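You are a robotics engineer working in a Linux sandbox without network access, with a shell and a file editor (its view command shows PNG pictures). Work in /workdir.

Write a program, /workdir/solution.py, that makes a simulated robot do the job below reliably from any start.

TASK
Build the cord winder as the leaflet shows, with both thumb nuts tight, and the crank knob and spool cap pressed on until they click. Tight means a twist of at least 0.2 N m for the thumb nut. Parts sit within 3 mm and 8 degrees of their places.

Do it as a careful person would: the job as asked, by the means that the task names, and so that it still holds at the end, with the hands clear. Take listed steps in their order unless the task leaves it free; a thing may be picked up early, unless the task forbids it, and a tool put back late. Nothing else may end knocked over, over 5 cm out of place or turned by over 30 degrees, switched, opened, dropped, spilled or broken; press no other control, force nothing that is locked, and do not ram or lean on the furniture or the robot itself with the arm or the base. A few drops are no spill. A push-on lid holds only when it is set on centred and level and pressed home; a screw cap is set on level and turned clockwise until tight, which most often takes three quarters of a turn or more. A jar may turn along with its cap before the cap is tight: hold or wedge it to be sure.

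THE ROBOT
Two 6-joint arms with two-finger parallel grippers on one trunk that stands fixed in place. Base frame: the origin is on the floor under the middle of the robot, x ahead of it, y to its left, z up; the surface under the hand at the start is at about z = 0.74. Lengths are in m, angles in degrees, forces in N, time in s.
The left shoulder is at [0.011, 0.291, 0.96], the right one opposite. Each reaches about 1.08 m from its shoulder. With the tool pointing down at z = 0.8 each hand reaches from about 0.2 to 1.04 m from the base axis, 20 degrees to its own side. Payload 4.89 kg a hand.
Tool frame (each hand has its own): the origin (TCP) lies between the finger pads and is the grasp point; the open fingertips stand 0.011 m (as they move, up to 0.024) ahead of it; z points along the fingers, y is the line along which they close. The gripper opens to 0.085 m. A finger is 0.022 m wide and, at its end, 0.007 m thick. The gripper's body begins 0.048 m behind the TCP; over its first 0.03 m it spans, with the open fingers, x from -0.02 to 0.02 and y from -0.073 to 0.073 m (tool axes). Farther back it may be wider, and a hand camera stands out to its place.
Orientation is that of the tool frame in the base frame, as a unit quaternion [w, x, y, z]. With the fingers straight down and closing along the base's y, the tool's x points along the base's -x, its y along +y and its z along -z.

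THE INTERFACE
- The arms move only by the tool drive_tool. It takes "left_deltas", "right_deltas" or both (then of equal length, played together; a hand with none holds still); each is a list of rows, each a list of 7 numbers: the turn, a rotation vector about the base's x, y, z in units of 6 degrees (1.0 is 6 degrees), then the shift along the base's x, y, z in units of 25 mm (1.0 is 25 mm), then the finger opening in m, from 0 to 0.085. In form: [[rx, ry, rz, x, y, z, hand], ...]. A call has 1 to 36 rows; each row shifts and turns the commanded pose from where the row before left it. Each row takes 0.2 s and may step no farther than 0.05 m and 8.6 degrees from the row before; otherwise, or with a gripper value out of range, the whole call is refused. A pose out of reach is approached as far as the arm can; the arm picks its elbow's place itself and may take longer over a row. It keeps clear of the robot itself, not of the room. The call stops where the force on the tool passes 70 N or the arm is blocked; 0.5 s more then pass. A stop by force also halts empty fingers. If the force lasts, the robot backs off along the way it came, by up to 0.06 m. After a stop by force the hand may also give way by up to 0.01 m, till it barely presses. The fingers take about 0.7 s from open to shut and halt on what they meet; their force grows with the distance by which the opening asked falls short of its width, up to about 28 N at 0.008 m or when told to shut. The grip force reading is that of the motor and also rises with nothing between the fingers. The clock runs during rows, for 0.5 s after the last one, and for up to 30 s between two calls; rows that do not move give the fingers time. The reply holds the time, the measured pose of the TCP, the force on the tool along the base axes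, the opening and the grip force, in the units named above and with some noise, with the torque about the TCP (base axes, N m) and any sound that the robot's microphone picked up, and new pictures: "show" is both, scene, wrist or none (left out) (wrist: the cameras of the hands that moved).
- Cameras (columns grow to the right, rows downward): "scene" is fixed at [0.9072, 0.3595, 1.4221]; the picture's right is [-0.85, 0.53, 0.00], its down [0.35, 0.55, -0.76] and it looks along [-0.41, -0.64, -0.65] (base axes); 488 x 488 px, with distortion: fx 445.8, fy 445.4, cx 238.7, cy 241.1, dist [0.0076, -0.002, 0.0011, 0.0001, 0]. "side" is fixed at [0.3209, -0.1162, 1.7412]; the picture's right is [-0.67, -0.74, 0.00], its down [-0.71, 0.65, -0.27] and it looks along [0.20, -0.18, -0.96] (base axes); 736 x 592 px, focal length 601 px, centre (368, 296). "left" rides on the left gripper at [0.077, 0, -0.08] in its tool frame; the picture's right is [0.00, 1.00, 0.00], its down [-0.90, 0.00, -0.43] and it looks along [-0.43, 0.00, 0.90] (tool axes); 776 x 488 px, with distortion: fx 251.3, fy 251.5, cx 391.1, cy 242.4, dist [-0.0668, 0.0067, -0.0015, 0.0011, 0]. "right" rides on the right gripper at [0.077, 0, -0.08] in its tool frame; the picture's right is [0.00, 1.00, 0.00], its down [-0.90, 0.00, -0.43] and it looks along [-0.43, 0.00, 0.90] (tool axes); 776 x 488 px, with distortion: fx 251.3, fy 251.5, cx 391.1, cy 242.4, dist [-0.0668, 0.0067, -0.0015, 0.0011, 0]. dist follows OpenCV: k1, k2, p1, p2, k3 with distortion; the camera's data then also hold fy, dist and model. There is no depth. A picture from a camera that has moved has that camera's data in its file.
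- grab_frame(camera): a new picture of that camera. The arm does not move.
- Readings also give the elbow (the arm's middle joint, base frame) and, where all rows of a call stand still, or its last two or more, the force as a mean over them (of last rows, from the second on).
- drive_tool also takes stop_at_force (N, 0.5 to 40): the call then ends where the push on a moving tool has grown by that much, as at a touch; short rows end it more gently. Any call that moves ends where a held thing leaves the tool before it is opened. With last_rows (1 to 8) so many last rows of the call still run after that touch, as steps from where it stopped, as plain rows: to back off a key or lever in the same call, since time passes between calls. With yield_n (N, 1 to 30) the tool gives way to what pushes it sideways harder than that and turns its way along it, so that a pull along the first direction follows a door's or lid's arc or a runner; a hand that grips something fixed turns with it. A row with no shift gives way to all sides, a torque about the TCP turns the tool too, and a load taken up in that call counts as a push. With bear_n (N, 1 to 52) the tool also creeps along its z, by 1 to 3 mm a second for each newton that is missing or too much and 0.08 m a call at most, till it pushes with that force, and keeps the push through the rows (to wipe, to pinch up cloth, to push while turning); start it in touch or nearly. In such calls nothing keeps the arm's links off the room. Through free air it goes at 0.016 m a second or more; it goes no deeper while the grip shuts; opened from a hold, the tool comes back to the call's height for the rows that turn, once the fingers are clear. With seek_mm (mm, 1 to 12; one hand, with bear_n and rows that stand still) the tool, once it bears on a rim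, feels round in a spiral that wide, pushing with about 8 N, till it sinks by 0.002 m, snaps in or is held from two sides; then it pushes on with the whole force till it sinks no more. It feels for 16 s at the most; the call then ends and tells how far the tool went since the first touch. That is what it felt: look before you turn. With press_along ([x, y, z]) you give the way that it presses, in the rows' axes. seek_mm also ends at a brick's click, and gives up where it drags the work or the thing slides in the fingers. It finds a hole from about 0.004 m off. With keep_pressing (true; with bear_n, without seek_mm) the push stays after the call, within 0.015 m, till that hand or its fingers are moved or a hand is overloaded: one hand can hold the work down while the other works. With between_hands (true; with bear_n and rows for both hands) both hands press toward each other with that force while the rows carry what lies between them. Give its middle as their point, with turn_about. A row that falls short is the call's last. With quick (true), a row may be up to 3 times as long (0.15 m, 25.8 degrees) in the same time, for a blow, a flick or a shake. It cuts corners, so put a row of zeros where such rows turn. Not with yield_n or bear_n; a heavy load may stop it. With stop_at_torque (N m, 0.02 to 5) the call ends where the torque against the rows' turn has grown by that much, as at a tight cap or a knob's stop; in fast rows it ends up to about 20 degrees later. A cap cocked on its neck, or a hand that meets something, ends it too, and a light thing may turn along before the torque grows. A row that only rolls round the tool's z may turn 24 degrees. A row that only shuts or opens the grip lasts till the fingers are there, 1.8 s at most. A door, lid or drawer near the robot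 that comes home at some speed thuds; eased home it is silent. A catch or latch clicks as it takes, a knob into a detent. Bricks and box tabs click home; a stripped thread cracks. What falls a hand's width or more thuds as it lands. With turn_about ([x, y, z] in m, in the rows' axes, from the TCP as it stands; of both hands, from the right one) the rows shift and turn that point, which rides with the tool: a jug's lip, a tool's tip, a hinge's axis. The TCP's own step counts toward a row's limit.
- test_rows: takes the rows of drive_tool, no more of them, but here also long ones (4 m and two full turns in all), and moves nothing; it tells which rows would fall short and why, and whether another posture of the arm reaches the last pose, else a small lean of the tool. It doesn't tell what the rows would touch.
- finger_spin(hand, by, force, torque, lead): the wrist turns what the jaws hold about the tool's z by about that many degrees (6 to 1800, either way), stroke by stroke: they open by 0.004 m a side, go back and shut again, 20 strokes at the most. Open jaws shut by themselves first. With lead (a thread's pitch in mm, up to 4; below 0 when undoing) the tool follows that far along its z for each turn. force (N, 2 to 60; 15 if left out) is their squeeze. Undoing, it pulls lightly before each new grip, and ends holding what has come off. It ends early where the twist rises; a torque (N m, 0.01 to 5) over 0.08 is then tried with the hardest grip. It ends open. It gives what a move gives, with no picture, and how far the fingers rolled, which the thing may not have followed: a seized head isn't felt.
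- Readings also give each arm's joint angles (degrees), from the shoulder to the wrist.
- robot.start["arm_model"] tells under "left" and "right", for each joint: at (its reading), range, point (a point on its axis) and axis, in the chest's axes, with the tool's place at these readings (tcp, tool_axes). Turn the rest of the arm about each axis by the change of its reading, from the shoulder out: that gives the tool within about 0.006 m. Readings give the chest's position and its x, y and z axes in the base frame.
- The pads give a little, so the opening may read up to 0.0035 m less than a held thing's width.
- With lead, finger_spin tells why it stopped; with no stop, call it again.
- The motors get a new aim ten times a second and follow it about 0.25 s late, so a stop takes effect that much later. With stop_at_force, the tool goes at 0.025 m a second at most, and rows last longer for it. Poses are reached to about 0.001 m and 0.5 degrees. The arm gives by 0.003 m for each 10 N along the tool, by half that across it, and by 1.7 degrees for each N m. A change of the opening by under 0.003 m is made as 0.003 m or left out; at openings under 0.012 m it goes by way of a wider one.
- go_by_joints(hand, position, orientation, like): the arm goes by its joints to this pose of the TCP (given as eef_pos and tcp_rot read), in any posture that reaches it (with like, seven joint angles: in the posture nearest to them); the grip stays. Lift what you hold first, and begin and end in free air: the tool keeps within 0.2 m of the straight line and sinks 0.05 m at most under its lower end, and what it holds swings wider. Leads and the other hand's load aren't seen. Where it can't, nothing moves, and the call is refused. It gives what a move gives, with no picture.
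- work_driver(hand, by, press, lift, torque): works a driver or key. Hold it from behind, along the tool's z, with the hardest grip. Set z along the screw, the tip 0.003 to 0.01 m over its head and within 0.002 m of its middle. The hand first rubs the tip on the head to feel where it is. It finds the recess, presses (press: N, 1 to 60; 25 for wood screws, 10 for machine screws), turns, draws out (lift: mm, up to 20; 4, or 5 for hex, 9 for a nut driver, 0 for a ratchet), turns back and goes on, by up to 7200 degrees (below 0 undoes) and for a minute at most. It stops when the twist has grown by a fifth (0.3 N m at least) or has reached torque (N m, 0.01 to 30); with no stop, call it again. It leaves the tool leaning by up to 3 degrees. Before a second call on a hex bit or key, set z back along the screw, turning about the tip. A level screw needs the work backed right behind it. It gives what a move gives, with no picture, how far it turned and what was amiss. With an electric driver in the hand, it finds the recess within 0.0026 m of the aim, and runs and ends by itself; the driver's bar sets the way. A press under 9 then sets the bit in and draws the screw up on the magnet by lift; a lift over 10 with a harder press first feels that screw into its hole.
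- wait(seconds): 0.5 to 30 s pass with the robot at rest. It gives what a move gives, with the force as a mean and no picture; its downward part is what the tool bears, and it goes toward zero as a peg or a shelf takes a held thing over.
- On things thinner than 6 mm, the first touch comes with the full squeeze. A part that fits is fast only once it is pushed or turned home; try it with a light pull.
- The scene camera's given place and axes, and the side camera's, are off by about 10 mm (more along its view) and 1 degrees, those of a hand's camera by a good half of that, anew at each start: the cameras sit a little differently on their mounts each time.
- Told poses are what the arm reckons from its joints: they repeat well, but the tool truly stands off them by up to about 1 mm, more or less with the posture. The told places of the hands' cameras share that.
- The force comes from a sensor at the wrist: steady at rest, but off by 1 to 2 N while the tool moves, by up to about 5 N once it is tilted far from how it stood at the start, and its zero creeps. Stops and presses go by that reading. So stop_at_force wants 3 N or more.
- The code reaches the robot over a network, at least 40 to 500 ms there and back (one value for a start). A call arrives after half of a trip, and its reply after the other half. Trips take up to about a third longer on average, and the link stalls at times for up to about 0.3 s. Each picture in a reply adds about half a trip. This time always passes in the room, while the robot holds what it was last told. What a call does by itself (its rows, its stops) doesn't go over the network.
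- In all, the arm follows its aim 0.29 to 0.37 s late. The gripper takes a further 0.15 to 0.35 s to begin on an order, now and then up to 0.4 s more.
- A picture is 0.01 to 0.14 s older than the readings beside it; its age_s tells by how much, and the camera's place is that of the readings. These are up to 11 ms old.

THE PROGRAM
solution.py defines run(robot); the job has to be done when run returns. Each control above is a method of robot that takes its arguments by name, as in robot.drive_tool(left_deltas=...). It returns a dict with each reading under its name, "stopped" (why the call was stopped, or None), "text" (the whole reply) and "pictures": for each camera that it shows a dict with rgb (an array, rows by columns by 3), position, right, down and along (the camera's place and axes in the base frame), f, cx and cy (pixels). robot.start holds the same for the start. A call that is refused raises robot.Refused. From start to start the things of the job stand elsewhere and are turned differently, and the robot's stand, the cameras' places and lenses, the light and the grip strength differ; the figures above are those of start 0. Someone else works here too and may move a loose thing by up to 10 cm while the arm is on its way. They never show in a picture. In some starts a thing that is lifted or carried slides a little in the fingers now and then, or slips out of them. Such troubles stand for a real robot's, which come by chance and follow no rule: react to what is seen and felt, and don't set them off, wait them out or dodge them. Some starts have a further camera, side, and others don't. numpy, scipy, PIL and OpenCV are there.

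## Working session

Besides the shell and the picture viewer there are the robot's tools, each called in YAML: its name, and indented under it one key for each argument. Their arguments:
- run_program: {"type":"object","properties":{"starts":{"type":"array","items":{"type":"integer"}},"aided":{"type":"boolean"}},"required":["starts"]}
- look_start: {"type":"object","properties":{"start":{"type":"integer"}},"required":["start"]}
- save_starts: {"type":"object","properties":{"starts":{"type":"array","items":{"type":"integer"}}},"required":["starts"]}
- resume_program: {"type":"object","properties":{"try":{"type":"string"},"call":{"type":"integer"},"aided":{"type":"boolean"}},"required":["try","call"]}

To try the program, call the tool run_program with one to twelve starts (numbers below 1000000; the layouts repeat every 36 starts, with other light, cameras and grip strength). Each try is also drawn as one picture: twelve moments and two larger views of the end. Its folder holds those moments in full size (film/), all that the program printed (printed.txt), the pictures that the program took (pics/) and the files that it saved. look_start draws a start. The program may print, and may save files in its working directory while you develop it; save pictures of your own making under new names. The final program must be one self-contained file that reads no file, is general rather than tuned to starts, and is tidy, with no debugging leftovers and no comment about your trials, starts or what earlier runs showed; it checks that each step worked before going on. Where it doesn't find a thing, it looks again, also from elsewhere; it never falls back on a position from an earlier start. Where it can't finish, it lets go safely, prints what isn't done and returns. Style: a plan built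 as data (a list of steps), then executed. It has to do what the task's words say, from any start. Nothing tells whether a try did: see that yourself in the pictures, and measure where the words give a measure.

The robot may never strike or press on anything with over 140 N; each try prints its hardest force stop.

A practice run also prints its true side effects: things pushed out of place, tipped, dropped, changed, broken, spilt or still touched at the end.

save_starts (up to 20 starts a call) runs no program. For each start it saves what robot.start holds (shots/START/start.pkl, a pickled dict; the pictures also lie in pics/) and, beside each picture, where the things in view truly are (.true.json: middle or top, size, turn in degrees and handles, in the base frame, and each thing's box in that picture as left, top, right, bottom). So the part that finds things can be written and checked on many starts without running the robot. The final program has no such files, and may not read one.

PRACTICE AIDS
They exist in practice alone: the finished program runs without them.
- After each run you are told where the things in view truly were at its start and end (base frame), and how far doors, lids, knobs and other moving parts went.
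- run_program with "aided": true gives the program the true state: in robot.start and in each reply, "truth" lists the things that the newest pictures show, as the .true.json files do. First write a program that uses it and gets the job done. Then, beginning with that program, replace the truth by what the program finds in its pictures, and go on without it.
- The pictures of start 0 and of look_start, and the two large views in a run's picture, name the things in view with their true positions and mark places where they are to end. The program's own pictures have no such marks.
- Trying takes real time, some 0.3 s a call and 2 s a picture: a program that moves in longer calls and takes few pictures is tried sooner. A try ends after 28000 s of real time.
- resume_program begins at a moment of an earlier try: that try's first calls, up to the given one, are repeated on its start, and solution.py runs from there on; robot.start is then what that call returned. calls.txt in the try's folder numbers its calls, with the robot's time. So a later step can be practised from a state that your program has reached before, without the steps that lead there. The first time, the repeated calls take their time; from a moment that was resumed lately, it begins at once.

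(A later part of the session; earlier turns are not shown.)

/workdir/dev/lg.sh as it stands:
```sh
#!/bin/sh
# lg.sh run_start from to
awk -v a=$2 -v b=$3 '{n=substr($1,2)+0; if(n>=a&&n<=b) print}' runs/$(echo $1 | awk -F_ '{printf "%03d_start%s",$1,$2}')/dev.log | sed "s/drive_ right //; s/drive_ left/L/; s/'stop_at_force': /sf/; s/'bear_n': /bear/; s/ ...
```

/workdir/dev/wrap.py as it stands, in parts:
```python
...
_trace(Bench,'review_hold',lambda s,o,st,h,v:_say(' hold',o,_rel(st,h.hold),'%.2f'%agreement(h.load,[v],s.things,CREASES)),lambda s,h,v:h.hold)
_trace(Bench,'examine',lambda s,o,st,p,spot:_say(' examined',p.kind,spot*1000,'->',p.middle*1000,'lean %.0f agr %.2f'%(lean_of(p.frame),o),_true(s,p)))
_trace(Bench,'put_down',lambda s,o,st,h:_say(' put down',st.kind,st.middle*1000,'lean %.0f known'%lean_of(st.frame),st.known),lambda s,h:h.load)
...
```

run_program:
  starts: [24,27,29,30,31,33,34,35]
  aided: true

```text
start 24: the program crashed; ended at 1601 s after 442 calls; force stops 0; side effects: spool cap is still touched; picture: runs/023_start24/film.png
truly, at the start (base frame, m): winder base middle [0.831, -0.219, 0.764], turned 90.0 degrees; large gear middle [0.858, 0.12, 0.758], turned 121.0 degrees; idler gear middle [0.941, -0.306, 0.745], turned -102.0 degrees; spindle gear middle [0.927, -0.397, 0.778], turned 21.0 degrees; gear bridge middle [0.702, -0.467, 0.745], turned -49.0 degrees; crank middle [0.869, -0.554, 0.755], turned -91.0 degrees; empty spool middle [0.717, -0.236, 0.76], turned -89.0 degrees; cord guide middle [0.865, -0.642, 0.766], turned 123.0 degrees; thumb nut middle [0.829, -0.038, 0.747], turned 121.0 degrees; thumb nut middle [0.946, 0.136, 0.747], turned -2.0 degrees; crank knob middle [0.97, -0.531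, 0.754], turned 129.0 degrees; spool cap middle [0.965, -0.464, 0.747], turned 173.0 degrees; blue lock plunger middle [0.775, 0.295, 0.756], turned -108.0 degrees; green lock plunger middle [0.755, 0.365, 0.756], turned -84.0 degrees
truly, at the end (base frame, m): winder base middle [0.832, -0.219, 0.764], turned 90.0 degrees; large gear middle [0.832, -0.266, 0.774], turned 90.0 degrees; idler gear middle [0.832, -0.219, 0.76], turned 116.0 degrees; spindle gear middle [0.831, -0.186, 0.793], turned 32.0 degrees; gear bridge middle [0.832, -0.236, 0.772], turned 90.0 degrees; crank middle [0.832, -0.283, 0.794], turned -90.0 degrees; empty spool middle [0.831, -0.186, 0.799], turned -148.0 degrees; cord guide middle [0.865, -0.642, 0.766], turned 123.0 degrees; thumb nut middle [0.832, -0.33, 0.784], turned 152.0 degrees; thumb nut middle [0.831, -0.142, 0.784], turned 51.0 degrees; crank knob middle [0.832, -0.303, 0.806], turned 147.0 degrees; spool cap middle [0.862, -0.435, 0.752], turned -8.0 degrees; leaflet middle [1.109, -0.265, 0.873], turned -90.0 degrees; red cord bobbin middle [1.15, -0.645, 0.76], turned -90.0 degrees; purple cord bobbin middle [1.11, -0.715, 0.76], turned 10.0 degrees; green cord bobbin middle [1.175, -0.71, 0.76], turned -40.0 degrees
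ive
    reply, self.aim = self.robot.drive_tool(**{f"{self.name}_deltas": rows}, **given), aim
                      ~~~~~~~~~~~~~~~~~~~~~^^^^^^^^^^^^^^^^^^^^^^^^^^^^^^^^^^^^^^^^^^
  File "solution.py", line 1787, in f
    r=getattr(s.r,k)(**kw); _N[0]+=1; _CLOCK[0]=r.get('clock',_CLOCK[0])
    return self._answer()
           ~~~~~~~~~~~~^^
Refused: row 2 steps farther than a row can; nothing moved

#440 Stopped: row 2 steps farther than a row can; nothing moved. Not done: press_on spool cap, put_on cord guide, inspect winder
Traceback (most recent call last):
  File "solution.py", line 1866, in run
    try: _run(_Robot(robot))
         ~~~~^^^^^^^^^^^^^^^
  File "solution.py", line 1768, in run
    builder.clear_hands()
    ~~~~~~~~~~~~~~~~~~~^^
  File "solution.py", line 1409, in clear_hands
    release(hand)
    ~~~~~~~^^^^^^
  File "solution.py", line 1380, in set_down
    self.review_hold(hand, self.travel(hand, raised(self.resting_pose(hand, place, yaw), 0.02)))
                           ~~~~~~~~~~~^^^^^^^^^^^^^^^^^^^^^^^^^^^^^^^^^^^^^^^^^^^^^^^^^^^^^^^^^
  File "solution.py", line 1174, in travel
    view = hand.look(*self.terrain().route(hand, goal))
  File "solution.py", line 955, in look
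    if self.go(*waypoints, rest=2, show="wrist"):
       ~~~~~~~^^^^^^^^^^^^^^^^^^^^^^^^^^^^^^^^^^
  File "solution.py", line 924, in go
    return self.drive(frames[1:] + frames[-1:] * rest, **options)
           ~~~~~~~~~~^^^^^^^^^^^^^^^^^^^^^^^^^^^^^^^^^^^^^^^^^^^^
  File "solution.py", line 1887, in _drv
    return _drive(s,frames,**o)
  File "solution.py", line 912, in drive
    reply, self.aim = self.robot.drive_tool(**{f"{self.name}_deltas": rows}, **given), aim
                      ~~~~~~~~~~~~~~~~~~~~~^^^^^^^^^^^^^^^^^^^^^^^^^^^^^^^^^^^^^^^^^^
  File "solution.py", line 1787, in f
    r=getattr(s.r,k)(**kw); _N[0]+=1; _CLOCK[0]=r.get('clock',_CLOCK[0])
Refused: row 2 steps farther than a row can; nothing moved

start 27: the program ran to its end; ended at 813 s after 171 calls; force stops 0; side effects: none; picture: runs/023_start27/film.png
truly, at the start (base frame, m): winder base middle [0.696, -0.326, 0.764], turned 89.0 degrees; large gear middle [0.574, 0.06, 0.758], turned 103.0 degrees; idler gear middle [0.718, -0.025, 0.745], turned 85.0 degrees; spindle gear middle [0.548, -0.08, 0.778], turned 29.0 degrees; gear bridge middle [0.492, -0.224, 0.745], turned -89.0 degrees; crank middle [0.547, -0.573, 0.755], turned -9.0 degrees; empty spool middle [0.481, -0.491, 0.76], turned 147.0 degrees; cord guide middle [0.803, -0.536, 0.766], turned -115.0 degrees; thumb nut middle [0.698, -0.123, 0.747], turned -50.0 degrees; thumb nut middle [0.781, -0.344, 0.747], turned -93.0 degrees; crank knob middle [0.554, -0.181, 0.754], turned -35.0 degrees; spool cap middle [0.538, -0.412, 0.747], turned 74.0 degrees
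truly, at the end (base frame, m): winder base middle [0.651, -0.211, 0.764], turned 98.0 degrees; large gear middle [0.658, -0.258, 0.774], turned 44.0 degrees; idler gear middle [0.718, -0.025, 0.745], turned 85.0 degrees; spindle gear middle [0.593, -0.012, 0.749], turned -172.0 degrees; gear bridge middle [0.492, -0.224, 0.745], turned -89.0 degrees; crank middle [0.547, -0.573, 0.755], turned -9.0 degrees; empty spool middle [0.481, -0.491, 0.76], turned 147.0 degrees; cord guide middle [0.803, -0.536, 0.766], turned -115.0 degrees; thumb nut middle [0.692, -0.082, 0.747], turned -112.0 degrees; thumb nut middle [0.781, -0.344, 0.747], turned -93.0 degrees; crank knob middle [0.554, -0.181, 0.754], turned -35.0 degrees; spool cap middle [0.538, -0.412, 0.747], turned 74.0 degrees; nest plate middle [0.578, 0.605, 0.747], turned -92.0 degrees; green lock plunger middle [0.605, 0.415, 0.756], turned -84.0 degrees; blue lock plunger middle [0.625, 0.345, 0.756], turned -108.0 degrees; white lock plunger middle [0.685, 0.415, 0.756], turned -80.0 degrees
#26 Setback: the large gear slipped from the fingers.
#56 Setback: the spindle gear is not where it was.
#71 Setback: the spindle gear slipped from the fingers.
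#84 Setback: the fingers did not close on the spindle gear as they should.
#95 Setback: the fingers did not close on the spindle gear as they should.
#106 Setback: the fingers did not close on the spindle gear as they should.
#117 Setback: the fingers did not close on the spindle gear as they should.
#128 Setback: the fingers did not close on the spindle gear as they should.
#164 Setback: the base is not where it was.
#164 Stopped: no attempt worked. Not done: put_on spindle gear, put_on idler gear, put_on bridge, screw_on thumb nut, screw_on thumb nut, put_on crank, press_on crank knob, put_on spool, press_on spool cap, put_on cord guide, inspect winder

start 29: the program ran to its end; ended at 1521 s after 423 calls; force stops 0; side effects: none; picture: runs/023_start29/film.png
truly, at the start (base frame, m): winder base middle [0.781, -0.242, 0.764], turned 98.0 degrees; large gear middle [0.61, 0.161, 0.758], turned 98.0 degrees; idler gear middle [0.857, 0.113, 0.745], turned -108.0 degrees; spindle gear middle [0.707, -0.007, 0.778], turned 124.0 degrees; gear bridge middle [0.529, -0.189, 0.745], turned 52.0 degrees; crank middle [0.678, -0.574, 0.755], turned -175.0 degrees; empty spool middle [0.571, -0.477, 0.76], turned 149.0 degrees; cord guide middle [0.514, -0.339, 0.766], turned 47.0 degrees; thumb nut middle [0.809, -0.022, 0.747], turned -16.0 degrees; thumb nut middle [0.583, 0.02, 0.747], turned -123.0 degrees; crank knob middle [0.813, -0.415, 0.754], turned -147.0 degrees; spool cap middle [0.702, -0.415, 0.747], turned 6.0 degrees; blue lock plunger middle [0.625, 0.345, 0.756], turned -108.0 degrees; yellow lock plunger middle [0.705, 0.34, 0.756], turned -75.0 degrees; plunger carton middle [0.995, 0.125, 0.782], turned -93.0 degrees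; green lock plunger middle [0.605, 0.415, 0.756], turned -84.0 degrees
truly, at the end (base frame, m): winder base middle [0.781, -0.242, 0.764], turned 98.0 degrees; large gear middle [0.788, -0.288, 0.774], turned 99.0 degrees; idler gear middle [0.782, -0.242, 0.76], turned -73.0 degrees; spindle gear middle [0.777, -0.21, 0.793], turned 95.0 degrees; gear bridge middle [0.784, -0.259, 0.772], turned 98.0 degrees; crank middle [0.792, -0.305, 0.794], turned -79.0 degrees; empty spool middle [0.777, -0.209, 0.799], turned -146.0 degrees; cord guide middle [0.766, -0.127, 0.78], turned 98.0 degrees; thumb nut middle [0.771, -0.165, 0.784], turned -8.0 degrees; thumb nut middle [0.797, -0.352, 0.784], turned -140.0 degrees; crank knob middle [0.796, -0.325, 0.806], turned 159.0 degrees; spool cap middle [0.777, -0.21, 0.828], turned -10.0 degrees; nest plate middle [0.578, 0.605, 0.747], turned -92.0 degrees; green lock plunger middle [0.605, 0.415, 0.756], turned -84.0 degrees; blue lock plunger middle [0.625, 0.345, 0.756], turned -108.0 degrees; white lock plunger middle [0.685, 0.415, 0.756], turned -80.0 degrees
#20 Setback: the large gear is not where it was.
#35 Setback: the large gear slipped from the fingers.
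#57 Setback: the spindle gear is not where it was.
#123 Setback: the thumb nut slipped from the fingers.
#285 Setback: the crank knob slipped from the fingers.
#327 Setback: the spool slipped from the fingers.
#355 Setback: the spool cap slipped from the fingers.
#421 The cord winder is built.

start 30: the program ran to its end; ended at 880 s after 173 calls; force stops 0; side effects: none; picture: runs/023_start30/film.png
truly, at the start (base frame, m): winder base middle [0.751, -0.236, 0.764], turned -90.0 degrees; large gear middle [0.634, 0.152, 0.758], turned -24.0 degrees; idler gear middle [0.914, 0.079, 0.745], turned -16.0 degrees; spindle gear middle [0.87, -0.056, 0.778], turned 9.0 degrees; gear bridge middle [0.551, -0.109, 0.745], turned -129.0 degrees; crank middle [0.598, -0.407, 0.755], turned 36.0 degrees; empty spool middle [0.843, -0.567, 0.76], turned 178.0 degrees; cord guide middle [0.642, -0.342, 0.766], turned 146.0 degrees; thumb nut middle [0.789, -0.037, 0.747], turned -40.0 degrees; thumb nut middle [0.898, -0.272, 0.747], turned -138.0 degrees; crank knob middle [0.548, -0.247, 0.754], turned -38.0 degrees; spool cap middle [0.837, -0.332, 0.747], turned 166.0 degrees; blue lock plunger middle [0.725, 0.345, 0.756], turned -108.0 degrees; yellow lock plunger middle [0.805, 0.34, 0.756], turned -75.0 degrees; green lock plunger middle [0.705, 0.415, 0.756], turned -84.0 degrees
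truly, at the end (base frame, m): winder base middle [0.751, -0.236, 0.764], turned -90.0 degrees; large gear middle [0.751, -0.189, 0.774], turned 94.0 degrees; idler gear middle [0.752, -0.236, 0.76], turned 25.0 degrees; spindle gear middle [0.751, -0.269, 0.793], turned 30.0 degrees; gear bridge middle [0.681, -0.218, 0.745], turned -92.0 degrees; crank middle [0.598, -0.407, 0.755], turned 36.0 degrees; empty spool middle [0.843, -0.567, 0.76], turned 178.0 degrees; cord guide middle [0.642, -0.342, 0.766], turned 146.0 degrees; thumb nut middle [0.789, -0.037, 0.747], turned -40.0 degrees; thumb nut middle [0.898, -0.272, 0.747], turned -138.0 degrees; crank knob middle [0.548, -0.247, 0.754], turned -38.0 degrees; spool cap middle [0.837, -0.332, 0.747], turned 166.0 degrees; nest plate middle [0.678, 0.605, 0.747], turned -92.0 degrees
#26 Setback: the large gear slipped from the fingers.
#54 Setback: the spindle gear slipped from the fingers.
#92 Setback: the idler gear slipped from the fingers.
#130 Setback: the bridge slipped from the fingers.
#136 Setback: no hand can get at the bridge.
#142 Setback: no hand can get at the bridge.
#148 Setback: no hand can get at the bridge.
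#154 Setback: no hand can get at the bridge.
#160 Setback: no hand can get at the bridge.
#166 Setback: no hand can get at the bridge.
#172 Setback: no hand can get at the bridge.
#172 Stopped: no attempt worked. Not done: put_on bridge, screw_on thumb nut, screw_on thumb nut, put_on crank, press_on crank knob, put_on spool, press_on spool cap, put_on cord guide, inspect winder

start 31: the program ran to its end; ended at 1737 s after 489 calls; force stops 0; side effects: none; picture: runs/023_start31/film.png
truly, at the start (base frame, m): winder base middle [0.797, -0.204, 0.764], turned -85.0 degrees; large gear middle [0.906, -0.098, 0.758], turned -111.0 degrees; idler gear middle [0.658, -0.115, 0.745], turned -32.0 degrees; spindle gear middle [0.61, 0.025, 0.778], turned 107.0 degrees; gear bridge middle [0.616, -0.344, 0.745], turned 145.0 degrees; crank middle [0.898, -0.195, 0.755], turned 33.0 degrees; empty spool middle [0.674, -0.211, 0.76], turned -67.0 degrees; cord guide middle [0.733, -0.499, 0.766], turned -95.0 degrees; thumb nut middle [0.904, -0.03, 0.747], turned -104.0 degrees; thumb nut middle [0.783, 0.115, 0.747], turned -70.0 degrees; crank knob middle [0.828, -0.393, 0.754], turned 179.0 degrees; spool cap middle [0.878, -0.464, 0.747], turned 56.0 degrees; blue lock plunger middle [0.725, 0.345, 0.756], turned -108.0 degrees
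truly, at the end (base frame, m): winder base middle [0.797, -0.204, 0.764], turned -85.0 degrees; large gear middle [0.793, -0.157, 0.774], turned -26.0 degrees; idler gear middle [0.797, -0.204, 0.76], turned 66.0 degrees; spindle gear middle [0.8, -0.236, 0.793], turned 95.0 degrees; gear bridge middle [0.795, -0.187, 0.772], turned -86.0 degrees; crank middle [0.792, -0.14, 0.794], turned 93.0 degrees; empty spool middle [0.8, -0.236, 0.799], turned -84.0 degrees; cord guide middle [0.806, -0.319, 0.78], turned -87.0 degrees; thumb nut middle [0.803, -0.281, 0.784], turned -112.0 degrees; thumb nut middle [0.788, -0.094, 0.784], turned 12.0 degrees; crank knob middle [0.791, -0.12, 0.806], turned 177.0 degrees; spool cap middle [0.8, -0.236, 0.828], turned 58.0 degrees; mug middle [0.03, -0.75, 0.907], turned 110.0 degrees; nest plate middle [0.678, 0.605, 0.747], turned -92.0 degrees
#26 Setback: the large gear slipped from the fingers.
#63 Setback: the spindle gear slipped from the fingers.
#91 Setback: the idler gear slipped from the fingers.
#112 Setback: the idler gear has slid in the fingers.
#142 Setback: the bridge has slid in the fingers.
#172 Setback: the thumb nut slipped from the fingers.
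#185 Setback: the thumb nut slipped from the fingers.
#242 Setback: the thumb nut slipped from the fingers.
#319 Setback: the crank is not where it was.
#334 Setback: the crank slipped from the fingers.
#347 Setback: the crank slipped from the fingers.
#396 Setback: the spool is not where it was.
#424 Setback: the spool cap slipped from the fingers.
#451 Setback: the cord guide slipped from the fingers.
#464 Setback: the cord guide slipped from the fingers.
#487 The cord winder is built.

start 33: the program ran to its end; ended at 1330 s after 392 calls; force stops 0; side effects: none; picture: runs/023_start33/film.png
truly, at the start (base frame, m): winder base middle [0.539, -0.156, 0.764], turned 0.0 degrees; large gear middle [0.683, 0.033, 0.758], turned 18.0 degrees; idler gear middle [0.589, 0.054, 0.745], turned -166.0 degrees; spindle gear middle [0.482, 0.015, 0.778], turned -126.0 degrees; gear bridge middle [0.629, -0.325, 0.745], turned 158.0 degrees; crank middle [0.71, -0.493, 0.755], turned 29.0 degrees; empty spool middle [0.814, -0.546, 0.76], turned -14.0 degrees; cord guide middle [0.74, -0.13, 0.766], turned 120.0 degrees; thumb nut middle [0.852, 0.097, 0.747], turned 143.0 degrees; thumb nut middle [0.767, -0.299, 0.747], turned 102.0 degrees; crank knob middle [0.761, -0.415, 0.754], turned -154.0 degrees; spool cap middle [0.702, -0.434, 0.747], turned -149.0 degrees; blue lock plunger middle [0.625, 0.345, 0.756], turned -108.0 degrees; yellow lock plunger middle [0.705, 0.34, 0.756], turned -75.0 degrees
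truly, at the end (base frame, m): winder base middle [0.539, -0.156, 0.764], turned 0.0 degrees; large gear middle [0.493, -0.155, 0.774], turned 121.0 degrees; idler gear middle [0.539, -0.155, 0.76], turned 83.0 degrees; spindle gear middle [0.572, -0.156, 0.793], turned 118.0 degrees; gear bridge middle [0.523, -0.155, 0.772], turned 0.0 degrees; crank middle [0.476, -0.154, 0.794], turned 177.0 degrees; empty spool middle [0.571, -0.155, 0.799], turned 119.0 degrees; cord guide middle [0.654, -0.156, 0.78], turned 180.0 degrees; thumb nut middle [0.616, -0.156, 0.784], turned 57.0 degrees; thumb nut middle [0.428, -0.155, 0.784], turned -110.0 degrees; crank knob middle [0.455, -0.153, 0.806], turned -111.0 degrees; spool cap middle [0.572, -0.156, 0.828], turned -20.0 degrees; nest plate middle [0.578, 0.605, 0.747], turned -92.0 degrees; green lock plunger middle [0.605, 0.415, 0.756], turned -84.0 degrees; blue lock plunger middle [0.625, 0.345, 0.756], turned -108.0 degrees
#20 Setback: the large gear is not where it was.
#48 Setback: the spindle gear slipped from the fingers.
#81 Setback: the idler gear slipped from the fingers.
#170 Setback: the thumb nut slipped from the fingers.
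#255 Setback: the crank slipped from the fingers.
#284 Setback: the crank knob slipped from the fingers.
#311 Setback: the spool slipped from the fingers.
#339 Setback: the spool cap slipped from the fingers.
#390 The cord winder is built.

start 34: the program ran to its end; ended at 1867 s after 520 calls; force stops 0; side effects: none; picture: runs/023_start34/film.png
truly, at the start (base frame, m): winder base middle [0.82, -0.258, 0.764], turned -73.0 degrees; large gear middle [0.96, -0.283, 0.758], turned 98.0 degrees; idler gear middle [0.869, 0.17, 0.745], turned 49.0 degrees; spindle gear middle [0.646, -0.075, 0.778], turned -147.0 degrees; gear bridge middle [0.602, -0.279, 0.745], turned 122.0 degrees; crank middle [0.776, -0.524, 0.755], turned 67.0 degrees; empty spool middle [0.854, -0.564, 0.76], turned -147.0 degrees; cord guide middle [0.969, -0.387, 0.766], turned 180.0 degrees; thumb nut middle [0.662, -0.011, 0.747], turned 5.0 degrees; thumb nut middle [0.771, -0.016, 0.747], turned -64.0 degrees; crank knob middle [0.789, -0.456, 0.754], turned 129.0 degrees; spool cap middle [0.845, -0.433, 0.747], turned 145.0 degrees; blue lock plunger middle [0.775, 0.345, 0.756], turned -108.0 degrees
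truly, at the end (base frame, m): winder base middle [0.821, -0.258, 0.764], turned -73.0 degrees; large gear middle [0.807, -0.214, 0.774], turned 164.0 degrees; idler gear middle [0.821, -0.258, 0.76], turned 62.0 degrees; spindle gear middle [0.83, -0.289, 0.793], turned 167.0 degrees; gear bridge middle [0.816, -0.242, 0.772], turned -73.0 degrees; crank middle [0.802, -0.197, 0.794], turned 108.0 degrees; empty spool middle [0.83, -0.289, 0.799], turned -14.0 degrees; cord guide middle [0.854, -0.368, 0.78], turned 107.0 degrees; thumb nut middle [0.788, -0.152, 0.784], turned 72.0 degrees; thumb nut middle [0.843, -0.332, 0.784], turned 20.0 degrees; crank knob middle [0.796, -0.178, 0.806], turned -159.0 degrees; spool cap middle [0.83, -0.289, 0.828], turned -158.0 degrees; mug middle [0.08, -0.75, 0.907], turned 110.0 degrees
#26 Setback: the large gear slipped from the fingers.
#63 Setback: the spindle gear slipped from the fingers.
#98 Setback: the idler gear is not where it was.
#129 Setback: the bridge slipped from the fingers.
#141 Setback: the bridge has slid in the fingers.
#171 Setback: the thumb nut slipped from the fingers.
#235 Setback: the thumb nut slipped from the fingers.
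#248 Setback: the thumb nut slipped from the fingers.
#363 Setback: the crank knob slipped from the fingers.
#402 Setback: the spool slipped from the fingers.
#439 Setback: the spool cap slipped from the fingers.
#495 Setback: the cord guide slipped from the fingers.
#518 The cord winder is built.

start 35: the program ran to its end; ended at 855 s after 169 calls; force stops 0; side effects: none; picture: runs/023_start35/film.png
truly, at the start (base frame, m): winder base middle [0.785, -0.268, 0.764], turned -91.0 degrees; large gear middle [0.895, -0.006, 0.758], turned 18.0 degrees; idler gear middle [0.662, 0.032, 0.745], turned 116.0 degrees; spindle gear middle [0.901, -0.147, 0.778], turned 113.0 degrees; gear bridge middle [0.666, -0.14, 0.745], turned -85.0 degrees; crank middle [0.754, -0.618, 0.755], turned 29.0 degrees; empty spool middle [0.89, -0.438, 0.76], turned -19.0 degrees; cord guide middle [0.68, -0.313, 0.766], turned 110.0 degrees; thumb nut middle [0.793, 0.063, 0.747], turned -101.0 degrees; thumb nut middle [0.769, 0.003, 0.747], turned -76.0 degrees; crank knob middle [0.732, -0.478, 0.754], turned 78.0 degrees; spool cap middle [0.92, -0.221, 0.747], turned -116.0 degrees
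truly, at the end (base frame, m): winder base middle [0.785, -0.268, 0.764], turned -91.0 degrees; large gear middle [0.786, -0.221, 0.774], turned 90.0 degrees; idler gear middle [0.785, -0.267, 0.76], turned 134.0 degrees; spindle gear middle [0.784, -0.3, 0.793], turned -32.0 degrees; gear bridge middle [0.714, -0.238, 0.745], turned -91.0 degrees; crank middle [0.754, -0.618, 0.755], turned 29.0 degrees; empty spool middle [0.89, -0.438, 0.76], turned -19.0 degrees; cord guide middle [0.68, -0.313, 0.766], turned 110.0 degrees; thumb nut middle [0.793, 0.063, 0.747], turned -101.0 degrees; thumb nut middle [0.768, 0.015, 0.747], turned -70.0 degrees; crank knob middle [0.732, -0.478, 0.754], turned 78.0 degrees; spool cap middle [0.92, -0.221, 0.747], turned -116.0 degrees; nest plate middle [0.678, 0.605, 0.747], turned -92.0 degrees
#26 Setback: the large gear slipped from the fingers.
#66 Setback: the spindle gear slipped from the fingers.
#78 Setback: the spindle gear slipped from the fingers.
#110 Setback: the idler gear slipped from the fingers.
#126 Setback: the bridge slipped from the fingers.
#132 Setback: no hand can get at the bridge.
#138 Setback: no hand can get at the bridge.
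#144 Setback: no hand can get at the bridge.
#150 Setback: no hand can get at the bridge.
#156 Setback: no hand can get at the bridge.
#162 Setback: no hand can get at the bridge.
#168 Setback: no hand can get at the bridge.
#168 Stopped: no attempt worked. Not done: put_on bridge, screw_on thumb nut, screw_on thumb nut, put_on crank, press_on crank knob, put_on spool, press_on spool cap, put_on cord guide, inspect winder
```

```bash
cd /workdir; grep -h -c DROP runs/023_*/dev.log | tr '\n' ' '; echo; for s in 24 27 29 30 31 33 34 35; do echo "== $s"; grep -E "DROP|examined|put down" runs/023_start$s/dev.log | sed 's/  */ /g' | cut -c1-130 | grep -v "put down" | sed 's/examined/ex/' | awk '{ $2=""; print}' | head -40; done | cut -c1-120 | head -150
```

```text
6 2 5 4 7 7 9 4 
== 24
#28  ex large gear [802. 162. 746.] -> [798. 164. 758.2] lean 0 agr 0.34 true[ 1. 1. -0.2] tilt 0
#59  ex spindle gear [ 926. -398. 746.] -> [ 927. -396.8 777.7] lean 0 agr 0.45 true[ 0. -0.2 0.3] tilt 0
#81  DROP idler gear 10 20 [ 844.5 -229.6 849.1] w0.0
#89  ex idler gear [ 858. -230. 746.] -> [ 857.2 -232.3 766.3] lean 18 agr 0.52 true[-0.2 -0.7 -0.3] tilt 19
#120  DROP bridge 8 23 [ 764.3 -355.9 817. ] w0.0
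#128  ex bridge [ 766. -378. 746.] -> [ 759. -377.9 745. ] lean 0 agr 0.72 true[ 0. -1.1 0. ] tilt 0
#192  DROP thumb nut 3 19 [899.9 102.3 763.9] w0.0
#200  ex thumb nut [894. 94. 746.] -> [894.4 95.3 747.6] lean 0 agr 0.31 true[ 0.6 -0.3 -0.6] tilt 0
#203  ex thumb nut [854. 274. 776.] -> [855.1 290.5 762.6] lean 16 agr 0.23 true[ 90.9 -154.5 -15.6] tilt 0
#206  ex thumb nut [1086. 78. 836.] -> [1095.6 104.6 757.3] lean 40 agr 0.15 true[-149.6 31.4 -10.3] tilt 0
#209  ex thumb nut [1146. 6. 746.] -> [1099. 36.2 752.7] lean 90 agr 0.13 true[-153. 99.8 -5.7] tilt 0
#226  ex thumb nut [870. 314. 746.] -> [856.2 291. 762.9] lean 16 agr 0.21 true[ 38.8 -196. -15.9] tilt 0
#229  ex thumb nut [910. 114. 746.] -> [894. 95. 747.5] lean 0 agr 0.32 true[ 1. 0. -0.5] tilt 0
#232  ex thumb nut [886. 70. 764.] -> [896.9 93.5 747.5] lean 0 agr 0.32 true[-1.9 1.5 -0.5] tilt 0
#235  ex thumb nut [1090. 234. 758.] -> [1098.3 233. 755.7] lean 41 agr 0.19 true[-203.3 -138. -8.7] tilt 0
#324  DROP crank 14 23 [ 840.2 -341.6 827.4] w0.0
#332  ex crank [ 850. -370. 746.] -> [ 851.7 -375.4 763.3] lean 18 agr 0.43 true[ 0.3 -0.6 -0.3] tilt 18
#385  DROP spool 5 17 [ 763.6 -217.3 829.5] w0.0
#393  ex spool [ 738. -210. 746.] -> [ 738.3 -210.6 760.1] lean 0 agr 0.59 true[ 0.7 -0.4 -0.1] tilt 0
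#413  DROP spool cap 15 25 [ 862.2 -251.3 843.9] w0.0
#421  ex spool cap [ 938. -262. 746.] -> [ 939.5 -263.1 747.5] lean 180 agr 0.69 true[ 0.5 -0.9 -0.5] tilt 180
#436  ex spool cap [ 862. -434. 746.] -> [ 861.3 -434.7 751.8] lean 90 agr 0.58 true[-0.3 -0.3 0.2] tilt 86
== 27
#25  DROP large gear 28 33 [ 696.1 -374. 823.1] w0.0
#33  ex large gear [ 690. -354. 746.] -> [ 687. -350.3 783.5] lean 27 agr 0.55 true[-1. 0.3 -0.5] tilt 27
#63  ex spindle gear [550. -82. 746.] -> [549.2 -80.8 777.7] lean 0 agr 0.49 true[-1.2 0.8 0.3] tilt 0
#70  DROP spindle gear 18 22 [ 697.9 -295.1 845.6] w6.0
#80  ex spindle gear [ 662. -206. 764.] -> [ 675.9 -224.4 763.6] lean 99 agr 0.54 true[-0.9 0.4 -0.6] tilt 100
#91  ex spindle gear [ 666. -210. 764.] -> [ 675.9 -224.5 763.6] lean 99 agr 0.53 true[-0.9 0.5 -0.6] tilt 100
#102  ex spindle gear [ 666. -210. 764.] -> [ 675.8 -224.4 763.5] lean 99 agr 0.52 true[-0.8 0.4 -0.5] tilt 100
#113  ex spindle gear [ 666. -210. 764.] -> [ 675.8 -224.7 763.5] lean 100 agr 0.54 true[-0.8 0.7 -0.5] tilt 100
#124  ex spindle gear [ 666. -210. 758.] -> [ 675.9 -224.4 763.3] lean 99 agr 0.53 true[-0.9 0.4 -0.3] tilt 100
#135  ex spindle gear [ 666. -210. 764.] -> [ 675.9 -224.5 763.4] lean 99 agr 0.54 true[-0.9 0.5 -0.4] tilt 100
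#150  ex spindle gear [522. -78. 746.] -> [518.9 -55.7 749. ] lean 100 agr 0.48 true[-0.9 0.7 0. ] tilt 100
== 29
#27  ex large gear [658. 166. 746.] -> [660.6 163.9 758.2] lean 0 agr 0.65 true[-0.6 0.1 -0.2] tilt 0
#34  DROP large gear 14 39 [710.8 -15.7 849.8] w0.0
#42  ex large gear [722. 130. 746.] -> [722. 132.4 758.2] lean 0 agr 0.65 true[-0. -0.4 -0.2] tilt 0
#64  ex spindle gear [698. -50. 746.] -> [696.8 -51.5 777.7] lean 0 agr 0.64 true[ 0.2 -0.5 0.3] tilt 0
#122  DROP thumb nut 7 32 [643.4 -85.4 781.5] w0.0
#130  ex thumb nut [638. -78. 746.] -> [636.3 -75.7 752.7] lean 90 agr 0.59 true[ 0.7 -0.3 0.3] tilt 90
#145  ex thumb nut [622. -82. 746.] -> [622. -79. 747.5] lean 0 agr 0.68 true[ 0. -1. -0.5] tilt 0
#284  DROP crank knob 5 13 [ 801.8 -363.2 833.5] w0.0
#292  ex crank knob [ 794. -402. 746.] -> [ 793.7 -403.2 749.3] lean 90 agr 0.58 true[-0.7 -0.8 -0.3] tilt 90
#307  ex crank knob [ 802. -470. 752.] -> [ 800.2 -470.6 754.1] lean 0 agr 0.84 true[-0.2 -0.4 -0.1] tilt 0
#326  DROP spool 15 29 [ 700.9 -309.7 842.6] w0.0
#334  ex spool [ 690. -330. 746.] -> [ 687.8 -328.5 760.1] lean 0 agr 0.75 true[ 0.2 -0.5 -0.1] tilt 0
#354  DROP spool cap 13 21 [ 766. -241. 853.] w0.0
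#362  ex spool cap [ 726. -258. 746.] -> [ 727.3 -255.6 752.6] lean 124 agr 0.72 true[-0.3 -0.4 -0.6] tilt 124
#377  ex spool cap [ 646. -262. 746.] -> [ 646.4 -260.2 751.8] lean 90 agr 0.76 true[-0.4 0.2 0.2] tilt 86
#392  ex spool cap [ 654. -262. 746.] -> [ 652.6 -262.5 747.5] lean 0 agr 0.86 true[ 0.4 -0.5 -0.5] tilt 0
== 30
#25  DROP large gear 3 28 [653.7 97. 783.8] w0.0
#33  ex large gear [646. 118. 746.] -> [647.6 117.6 758.2] lean 0 agr 0.59 true[ 0.4 -0.6 -0.2] tilt 0
#53  DROP spindle gear 12 21 [ 780. -214.9 841.5] w0.0
#61  ex spindle gear [ 790. -198. 758.] -> [ 789.4 -197.2 792.1] lean 0 agr 0.52 true[ 0.6 0.2 -0.1] tilt 0
#91  DROP idler gear 6 16 [818.1 74.4 763.9] w0.0
#99  ex idler gear [834. 78. 746.] -> [833. 76.9 745. ] lean 0 agr 0.50 true[-0. 0.1 0. ] tilt 0
#129  DROP bridge 16 21 [ 751.4 -219.4 866.4] w0.0
#136  ex bridge [ 682. -226. 746.] -> [ 680.6 -218. 745. ] lean 0 agr 0.80 true[ 0.4 -0. 0. ] tilt 180
#142  ex bridge [ 682. -226. 746.] -> [ 680.6 -218. 745. ] lean 0 agr 0.80 true[ 0.4 -0. 0. ] tilt 180
#148  ex bridge [ 682. -226. 746.] -> [ 680.6 -218. 745. ] lean 0 agr 0.77 true[0.4 0. 0. ] tilt 180
#154  ex bridge [ 682. -226. 746.] -> [ 680.4 -218. 745. ] lean 0 agr 0.80 true[0.6 0. 0. ] tilt 180
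#160  ex bridge [ 682. -226. 746.] -> [ 680.6 -217.9 745. ] lean 0 agr 0.79 true[ 0.4 -0.1 0. ] tilt 180
#166  ex bridge [ 682. -226. 746.] -> [ 680.7 -217.8 745. ] lean 0 agr 0.79 true[ 0.3 -0.2 0. ] tilt 180
#172  ex bridge [ 682. -226. 746.] -> [ 680.5 -218. 745. ] lean 0 agr 0.80 true[ 0.5 -0. 0. ] tilt 180
== 31
#25  DROP large gear 5 15 [ 841.9 -130.8 803.9] w0.0
#33  ex large gear [ 854. -122. 746.] -> [ 859.8 -123.6 765.7] lean 17 agr 0.60 true[ 0.2 -0.4 0.3] tilt 17
#62  DROP spindle gear 7 25 [682.9 -74.8 811.6] w0.0
#70  ex spindle gear [678. -58. 746.] -> [679.2 -57.4 777.8] lean 0 agr 0.60 true[-0.2 -0.6 0.2] tilt 0
#90  DROP idler gear 8 21 [ 753.5 -176.3 829.4] w0.0
#98  ex idler gear [ 726. -170. 746.] -> [ 730. -169.9 752.3] lean 20 agr 0.65 true[ 0. -0.1 -0.3] tilt 20
#124  ex idler gear [650. -82. 746.] -> [648.5 -81.7 745. ] lean 0 agr 0.68 true[ 0.5 -0.3 0. ] tilt 0
#151  ex bridge [ 674. -114. 746.] -> [ 680.8 -102.5 745. ] lean 0 agr 0.72 true[ 0.2 -0.5 0. ] tilt 0
#171  DROP thumb nut 7 18 [785.9 -2.9 799.3] w0.0
#179  ex thumb nut [790. 18. 746.] -> [788.4 20.5 747.5] lean 0 agr 0.57 true[ 0.6 -0.5 -0.5] tilt 0
#192  ex thumb nut [790. 10. 746.] -> [791.2 11. 747.5] lean 0 agr 0.59 true[-0.2 -1. -0.5] tilt 0
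#249  ex thumb nut [778. 26. 746.] -> [778.2 28.8 747.5] lean 0 agr 0.56 true[-0.2 -0.8 -0.5] tilt 0
#326  ex crank [ 878. -266. 746.] -> [ 887.4 -265.9 755.1] lean 0 agr 0.66 true[-0.4 -0.1 -0.1] tilt 0
#333  DROP crank 10 16 [ 801.1 -152.4 834.5] w0.0
#341  ex crank [ 886. -194. 746.] -> [ 877.7 -196.5 750.5] lean 90 agr 0.60 true[ 0.3 -0.5 0.5] tilt 90
#354  ex crank [706. -70. 746.] -> [712.1 -67.2 750.5] lean 90 agr 0.66 true[-0.1 -0.8 0.5] tilt 90
#369  ex crank [650. -86. 746.] -> [647. -80.2 755.1] lean 0 agr 0.72 true[ 0. 0.2 -0.1] tilt 0
#403  ex spool [ 690. -218. 746.] -> [ 691.5 -218.8 760.1] lean 0 agr 0.74 true[ 0.5 -0.2 -0.1] tilt 0
#423  DROP spool cap 5 22 [ 852. -387.4 797.8] w0.0
#431  ex spool cap [ 862. -402. 746.] -> [ 860.6 -403.4 747.5] lean 0 agr 0.86 true[ 0.4 -0.6 -0.5] tilt 0
#450  DROP cord guide 6 17 [ 773.1 -399.5 809.4] w0.0
#458  ex cord guide [ 762. -422. 746.] -> [ 763.7 -422.4 765.9] lean 0 agr 0.67 true[-0.7 -0.6 0.1] tilt 0
#471  ex cord guide [ 786. -366. 752.] -> [ 784.6 -365.5 765.9] lean 0 agr 0.67 true[ 0.4 -0.5 0.1] tilt 0
== 33
#27  ex large gear [694. -22. 746.] -> [694. -23.9 758.2] lean 0 agr 0.55 true[-0. -1.1 -0.2] tilt 0
#47  DROP spindle gear 13 17 [ 571.3 -154.6 842.5] w10.1
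#60  ex spindle gear [502. -18. 746.] -> [500.7 -18.5 777.7] lean 0 agr 0.54 true[ 0.3 -0.5 0.3] tilt 0
#80  DROP idler gear 7 25 [563.6 -49.7 814.1] w0.0
#88  ex idler gear [562. -50. 746.] -> [562.2 -50.1 745. ] lean 0 agr 0.63 true[-0.2 -0.9 0. ] tilt 0
#169  DROP thumb nut 8 12 [740.1 69.5 767.9] w0.0
#178  ex thumb nut [754. 74. 746.] -> [753.1 74. 747.5] lean 0 agr 0.49 true[ 0.9 -1. -0.5] tilt 0
#254  DROP crank 20 32 [ 531.1 -231.6 822.9] w0.0
#262  ex crank [ 586. -298. 746.] -> [ 580.6 -295. 755.1] lean 0 agr 0.68 true[ 0.4 -1. -0.1] tilt 0
#283  DROP crank knob 8 31 [ 657.8 -326.3 796.6] w0.0
#291  ex crank knob [ 658. -326. 752.] -> [ 658.3 -327. 754.1] lean 0 agr 0.72 true[ 0.7 -1. -0.1] tilt 0
#310  DROP spool 19 35 [ 660.3 -298.3 841.6] w0.0
#318  ex spool [ 674. -322. 746.] -> [ 674.8 -321.3 760.1] lean 0 agr 0.70 true[ 0.2 -0.7 -0.1] tilt 0
#338  DROP spool cap 17 25 [ 590.3 -193.3 853. ] w0.0
#346  ex spool cap [ 586. -226. 746.] -> [ 586.3 -228.6 751.8] lean 90 agr 0.67 true[ 0.7 -1.4 0.2] tilt 86
#361  ex spool cap [ 590. -290. 746.] -> [ 588.1 -288.8 747.5] lean 0 agr 0.73 true[-0.1 -1.2 -0.5] tilt 0
== 34
#25  DROP large gear 15 32 [ 811.5 -383.3 817.3] w0.0
#33  ex large gear [ 818. -378. 746.] -> [ 816.8 -378.2 772.8] lean 0 agr 0.56 true[ 0.2 1.2 -0.8] tilt 0
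#62  DROP spindle gear 9 25 [ 744. -189.8 834.4] w0.0
#70  ex spindle gear [ 730. -174. 746.] -> [ 730.8 -173. 777.7] lean 0 agr 0.52 true[0.2 1. 0.3] tilt 0
#105  ex idler gear [786. 22. 746.] -> [789.6 21.9 745. ] lean 0 agr 0.56 true[-0.6 1.1 0. ] tilt 0
#128  DROP bridge 8 28 [ 683. -264.7 814.2] w0.0
#136  ex bridge [ 682. -258. 746.] -> [ 675.6 -267.3 745. ] lean 0 agr 0.74 true[0.4 1.3 0. ] tilt 0
#150  ex bridge [ 702. -270. 746.] -> [ 697.6 -258.9 745. ] lean 0 agr 0.69 true[0.4 0.9 0. ] tilt 0
#170  DROP thumb nut 7 29 [703.2 -57.8 783.1] w0.0
#178  ex thumb nut [694. -46. 746.] -> [695.1 -42.8 747.6] lean 0 agr 0.42 true[-0.1 0.8 -0.6] tilt 0
#234  DROP thumb nut 18 29 [ 830.3 -276.7 853.5] w0.0
#242  ex thumb nut [ 842. -266. 782.] -> [ 836.8 -264.3 785.7] lean 3 agr 0.60 true[ 0.2 1.3 -1.7] tilt 0
#255  ex thumb nut [ 842. -266. 782.] -> [ 829.8 -264. 785.5] lean 2 agr 0.55 true[ 0.2 1. -1.5] tilt 0
#362  DROP crank knob 11 24 [ 793.4 -299.2 843.2] w0.0
#370  ex crank knob [ 794. -318. 764.] -> [ 792.8 -316.2 768.4] lean 1 agr 0.72 true[ 0.2 1.2 -0.4] tilt 0
#401  DROP spool 11 25 [ 840.7 -413.3 833.7] w0.0
#409  ex spool [ 794. -434. 764.] -> [ 794.9 -433.5 762.9] lean 90 agr 0.51 true[0.1 1.5 0.1] tilt 90
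#438  DROP spool cap 14 19 [ 830.3 -290.9 868. ] w0.0
#445  ex spool cap [ 770. -378. 746.] -> [ 769.1 -377. 747.6] lean 180 agr 0.76 true[-0.1 1. -0.6] tilt 180
#460  ex spool cap [ 714. -382. 746.] -> [ 713.3 -380.4 751.8] lean 90 agr 0.65 true[-0.3 1.4 0.2] tilt 86
#475  ex spool cap [ 714. -382. 746.] -> [ 712.8 -379.4 747.5] lean 0 agr 0.60 true[ 0.2 1.4 -0.5] tilt 0
#494  DROP cord guide 4 13 [ 905.9 -378.7 810.4] w0.0
#502  ex cord guide [ 918. -382. 752.] -> [ 920.9 -382.5 765.9] lean 0 agr 0.53 true[0.1 1.5 0.1] tilt 0
== 35
#25  DROP large gear 9 29 [767.4 -11.6 789.9] w0.0
#33  ex large gear [778. -2. 746.] -> [781.4 -8.3 768.8] lean 26 agr 0.61 true[-0.4 0.3 0.2] tilt 26
#65  DROP spindle gear 3 17 [ 864.6 -194.3 808.1] w0.0
#73  ex spindle gear [ 878. -178. 746.] -> [ 877. -179. 777.7] lean 0 agr 0.67 true[-0. -0. 0.3] tilt 0
#87  ex spindle gear [ 710. -366. 746.] -> [ 708.9 -365.3 777.8] lean 0 agr 0.65 true[-0.9 0.3 0.2] tilt 0
#109  DROP idler gear 25 29 [ 784.4 -267.1 802.1] w0.0
#117  ex idler gear [ 786. -266. 746.] -> [ 784.8 -267.7 761. ] lean 0 agr 0.74 true[-0.8 0.7 -1. ] tilt 0
#125  DROP bridge 11 17 [ 773.9 -240.8 860.7] w0.0
#132  ex bridge [ 714. -250. 746.] -> [ 714.6 -238.2 745. ] lean 0 agr 0.80 true[-0.6 0.2 0. ] tilt 0
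#138  ex bridge [ 714. -250. 746.] -> [ 714.6 -238.2 745. ] lean 0 agr 0.79 true[-0.6 0.2 0. ] tilt 0
#144  ex bridge [ 714. -254. 746.] -> [ 714.5 -238.1 745. ] lean 0 agr 0.81 true[-0.5 0.1 0. ] tilt 0
#150  ex bridge [ 714. -250. 746.] -> [ 714.6 -238.1 745. ] lean 0 agr 0.77 true[-0.6 0.1 0. ] tilt 0
#156  ex bridge [ 714. -250. 746.] -> [ 714.7 -238.1 745. ] lean 0 agr 0.79 true[-0.7 0.1 0. ] tilt 0
#162  ex bridge [ 714. -250. 746.] -> [ 714.7 -238.2 745. ] lean 0 agr 0.78 true[-0.7 0.2 0. ] tilt 0
#168  ex bridge [ 714. -250. 746.] -> [ 714.6 -238.1 745. ] lean 0 agr 0.78 true[-0.6 0.1 0. ] tilt 0
```

```bash
cd /workdir && sh dev/lg.sh 23_24 418 445 170 | grep -v "^ *File\|^ *~\|^ *\^" | head -40; echo ----; sh dev/lg.sh 23_27 68 171 150 | grep -v "examined\|recognise" | head -70
```

```text
#421 t1512 examined spool cap [ 938. -262. 746.] -> [ 939.5 -263.1 747.5] lean 180 agr 0.69 true[ 0.5 -0.9 -0.5] tilt 180
#421 t1512 grasp spool cap right drawback 52 lean 50 roll -81
#422 t1530 recognise spool cap [-0.5 -0.2 0. ] 0.63
#422 t1530 grasp spool cap right drawback 52 lean 50 roll -81
#423 t1534 recognise spool cap [0.5 0.3 0. ] 0.53
#424 t1538 {sf6} [ 939.9 -276.6 765.3] F [-1.1 2.2 1. ] w47.9 
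#425 t1540 held spool cap w22.4 [-0.3 -0.3 0.6 -0.1 -0.1 0. ] 0.51
#426 t1544 hold True [ 0. 0. 2.4 -1. -0.9 0. ] 0.57
#428 t1548 {sf3} [ 863.2 -418.6 765.5] F [-0.9 -1.4 -0.2] w22.4 row 10: force 
#430 t1551 put down spool cap [ 860.2 -439.2 751.8] lean 90 known 0
#436 t1576 examined spool cap [ 862. -434. 746.] -> [ 861.3 -434.7 751.8] lean 90 agr 0.58 true[-0.3 -0.3 0.2] tilt 86
#436 t1576 grasp spool cap right drawback 21 lean 50 roll -73
#437 t1592 recognise spool cap [ 0.1 0. -0. ] 0.67
#437 t1592 grasp spool cap right drawback 21 lean 50 roll -72
#438 t1594 recognise spool cap [-0.1 -0. -0. ] 0.61
#439 t1598 {sf6} [ 859.2 -445.4 768.4] F [-0.5 1.8 0.4] w48.3 
#440 t1600 held spool cap w23.1 [-0.5 0.1 0. 0.2 0. 0.1] 0.37
#440 t1600 Traceback (most recent call last):
#440 t1600 PRINT Stopped: row 2 steps farther than a row can; nothing moved. Not done: press_on spool cap, put_on cord guide, inspect winder
#440 t1600 Traceback (most recent call last):
----
#70 t311 DROP spindle gear 18 22 [ 697.9 -295.1 845.6] w6.0
#71 t312 PRINT Setback: the spindle gear slipped from the fingers.
#72 t317 {} [ 604.9 -110.9 820.4] F [-0.6 0.1 0.4] w0.0 row 18: the held thing left the tool 
#80 t347 grasp spindle gear right drawback 22 lean 50 roll -47
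#81 t374 grasp spindle gear right drawback 22 lean 50 roll -47
#83 t381 {sf6} [ 666. -210.5 785.6] F [-1.6 3.1 0.6] w50.8 row 15: force 
#84 t383 PRINT Setback: the fingers did not close on the spindle gear as they should.
#91 t411 grasp spindle gear right drawback 22 lean 50 roll -47
#92 t436 grasp spindle gear right drawback 22 lean 45 roll -48
#94 t444 {sf6} [ 666.7 -211.8 783.9] F [-1.2 3.1 1.4] w50.8 row 15: force 
#95 t445 PRINT Setback: the fingers did not close on the spindle gear as they should.
#102 t474 grasp spindle gear right drawback 22 lean 50 roll -47
#103 t500 grasp spindle gear right drawback 22 lean 50 roll -47
#105 t508 {sf6} [ 666.3 -211.1 786.2] F [-1.1 3.3 1.8] w50.8 row 15: force 
#106 t509 PRINT Setback: the fingers did not close on the spindle gear as they should.
#113 t538 grasp spindle gear right drawback 22 lean 50 roll -47
#114 t566 grasp spindle gear right drawback 22 lean 50 roll -47
#116 t573 {sf6} [ 665.6 -211.1 786.3] F [-1.4 3.2 1.3] w50.8 row 15: force 
#117 t574 PRINT Setback: the fingers did not close on the spindle gear as they should.
#124 t602 grasp spindle gear right drawback 22 lean 50 roll -47
#125 t627 grasp spindle gear right drawback 22 lean 50 roll -47
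#127 t634 {sf6} [ 665.8 -210.6 785.7] F [-2.5 3.3 2.4] w51.2 row 15: force 
#128 t635 PRINT Setback: the fingers did not close on the spindle gear as they should.
#135 t664 grasp spindle gear right drawback 22 lean 50 roll -47
#136 t688 grasp spindle gear right drawback 22 lean 45 roll -48
#138 t696 {sf6} [ 666.1 -210.4 781.9] F [-1.8 4.7 5. ] w51.2 
#139 t698 held spindle gear w27.6 [ 0.7 -0.3 0.2 -1.6 0.8 0.3] 0.49
#140 t702 hold True [ 1. -0.9 0.3 -0.4 0.2 1.7] 0.55
#142 t706 {sf3} [573. -75. 779.2] F [ 0.4 -0.6 1.5] w27.6 row 3: force 
#144 t709 put down spindle gear [589.7 -80.1 777.8] lean 0 known 0
#150 t735 grasp spindle gear right drawback 22 lean 40 roll -117
#151 t754 grasp spindle gear right drawback 22 lean 40 roll -117
#153 t762 {sf6} [522.7 -72.9 767.6] F [ 0. -0.8 0.8] w51.2 
#154 t763 held spindle gear w27.6 [ 0.1 -0.2 -0.1 -1.1 -0.7 0. ] 0.33
#155 t768 hold True [-0.2 -0. -0. 0.3 0.2 -1.9] 0.54
#157 t772 {sf3} [528.5 -35.6 764.1] F [-2.2 2.6 1. ] w27.6 row 9: force 
#159 t775 put down spindle gear [530.9 -19.6 777.8] lean 0 known 1
#159 t775 grasp spindle gear right drawback 0 lean 0 roll -109
#160 t779 grasp spindle gear right drawback 0 lean 0 roll -111
#162 t786 {sf6} [530. -22.8 775.1] F [-1.2 0.5 0.9] w40.5 
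#163 t788 held spindle gear w15.5 [-0.7 -0.6 0.1 0.3 0.2 0.7] 0.43
#164 t794 base [-0.3 0.5 -0.4] 0.06
#164 t794 LOOK SETBACK
#164 t794 PRINT Setback: the base is not where it was.
#164 t794 PRINT Stopped: no attempt worked. Not done: put_on spindle gear, put_on idler gear, put_on bridge, screw_on thumb nut, screw_on thumb nut, p
#165 t800 hold True [ 0. -0. 0. -0. 0. 0.2] 0.42
#167 t803 {sf3} [590.2 -78.9 788.9] F [-0.5 1. 1.4] w15.5 row 2: force 
#169 t806 put down spindle gear [590.4 -79.9 777.8] lean 0 known 0
#171 t812 END cpu 285
```

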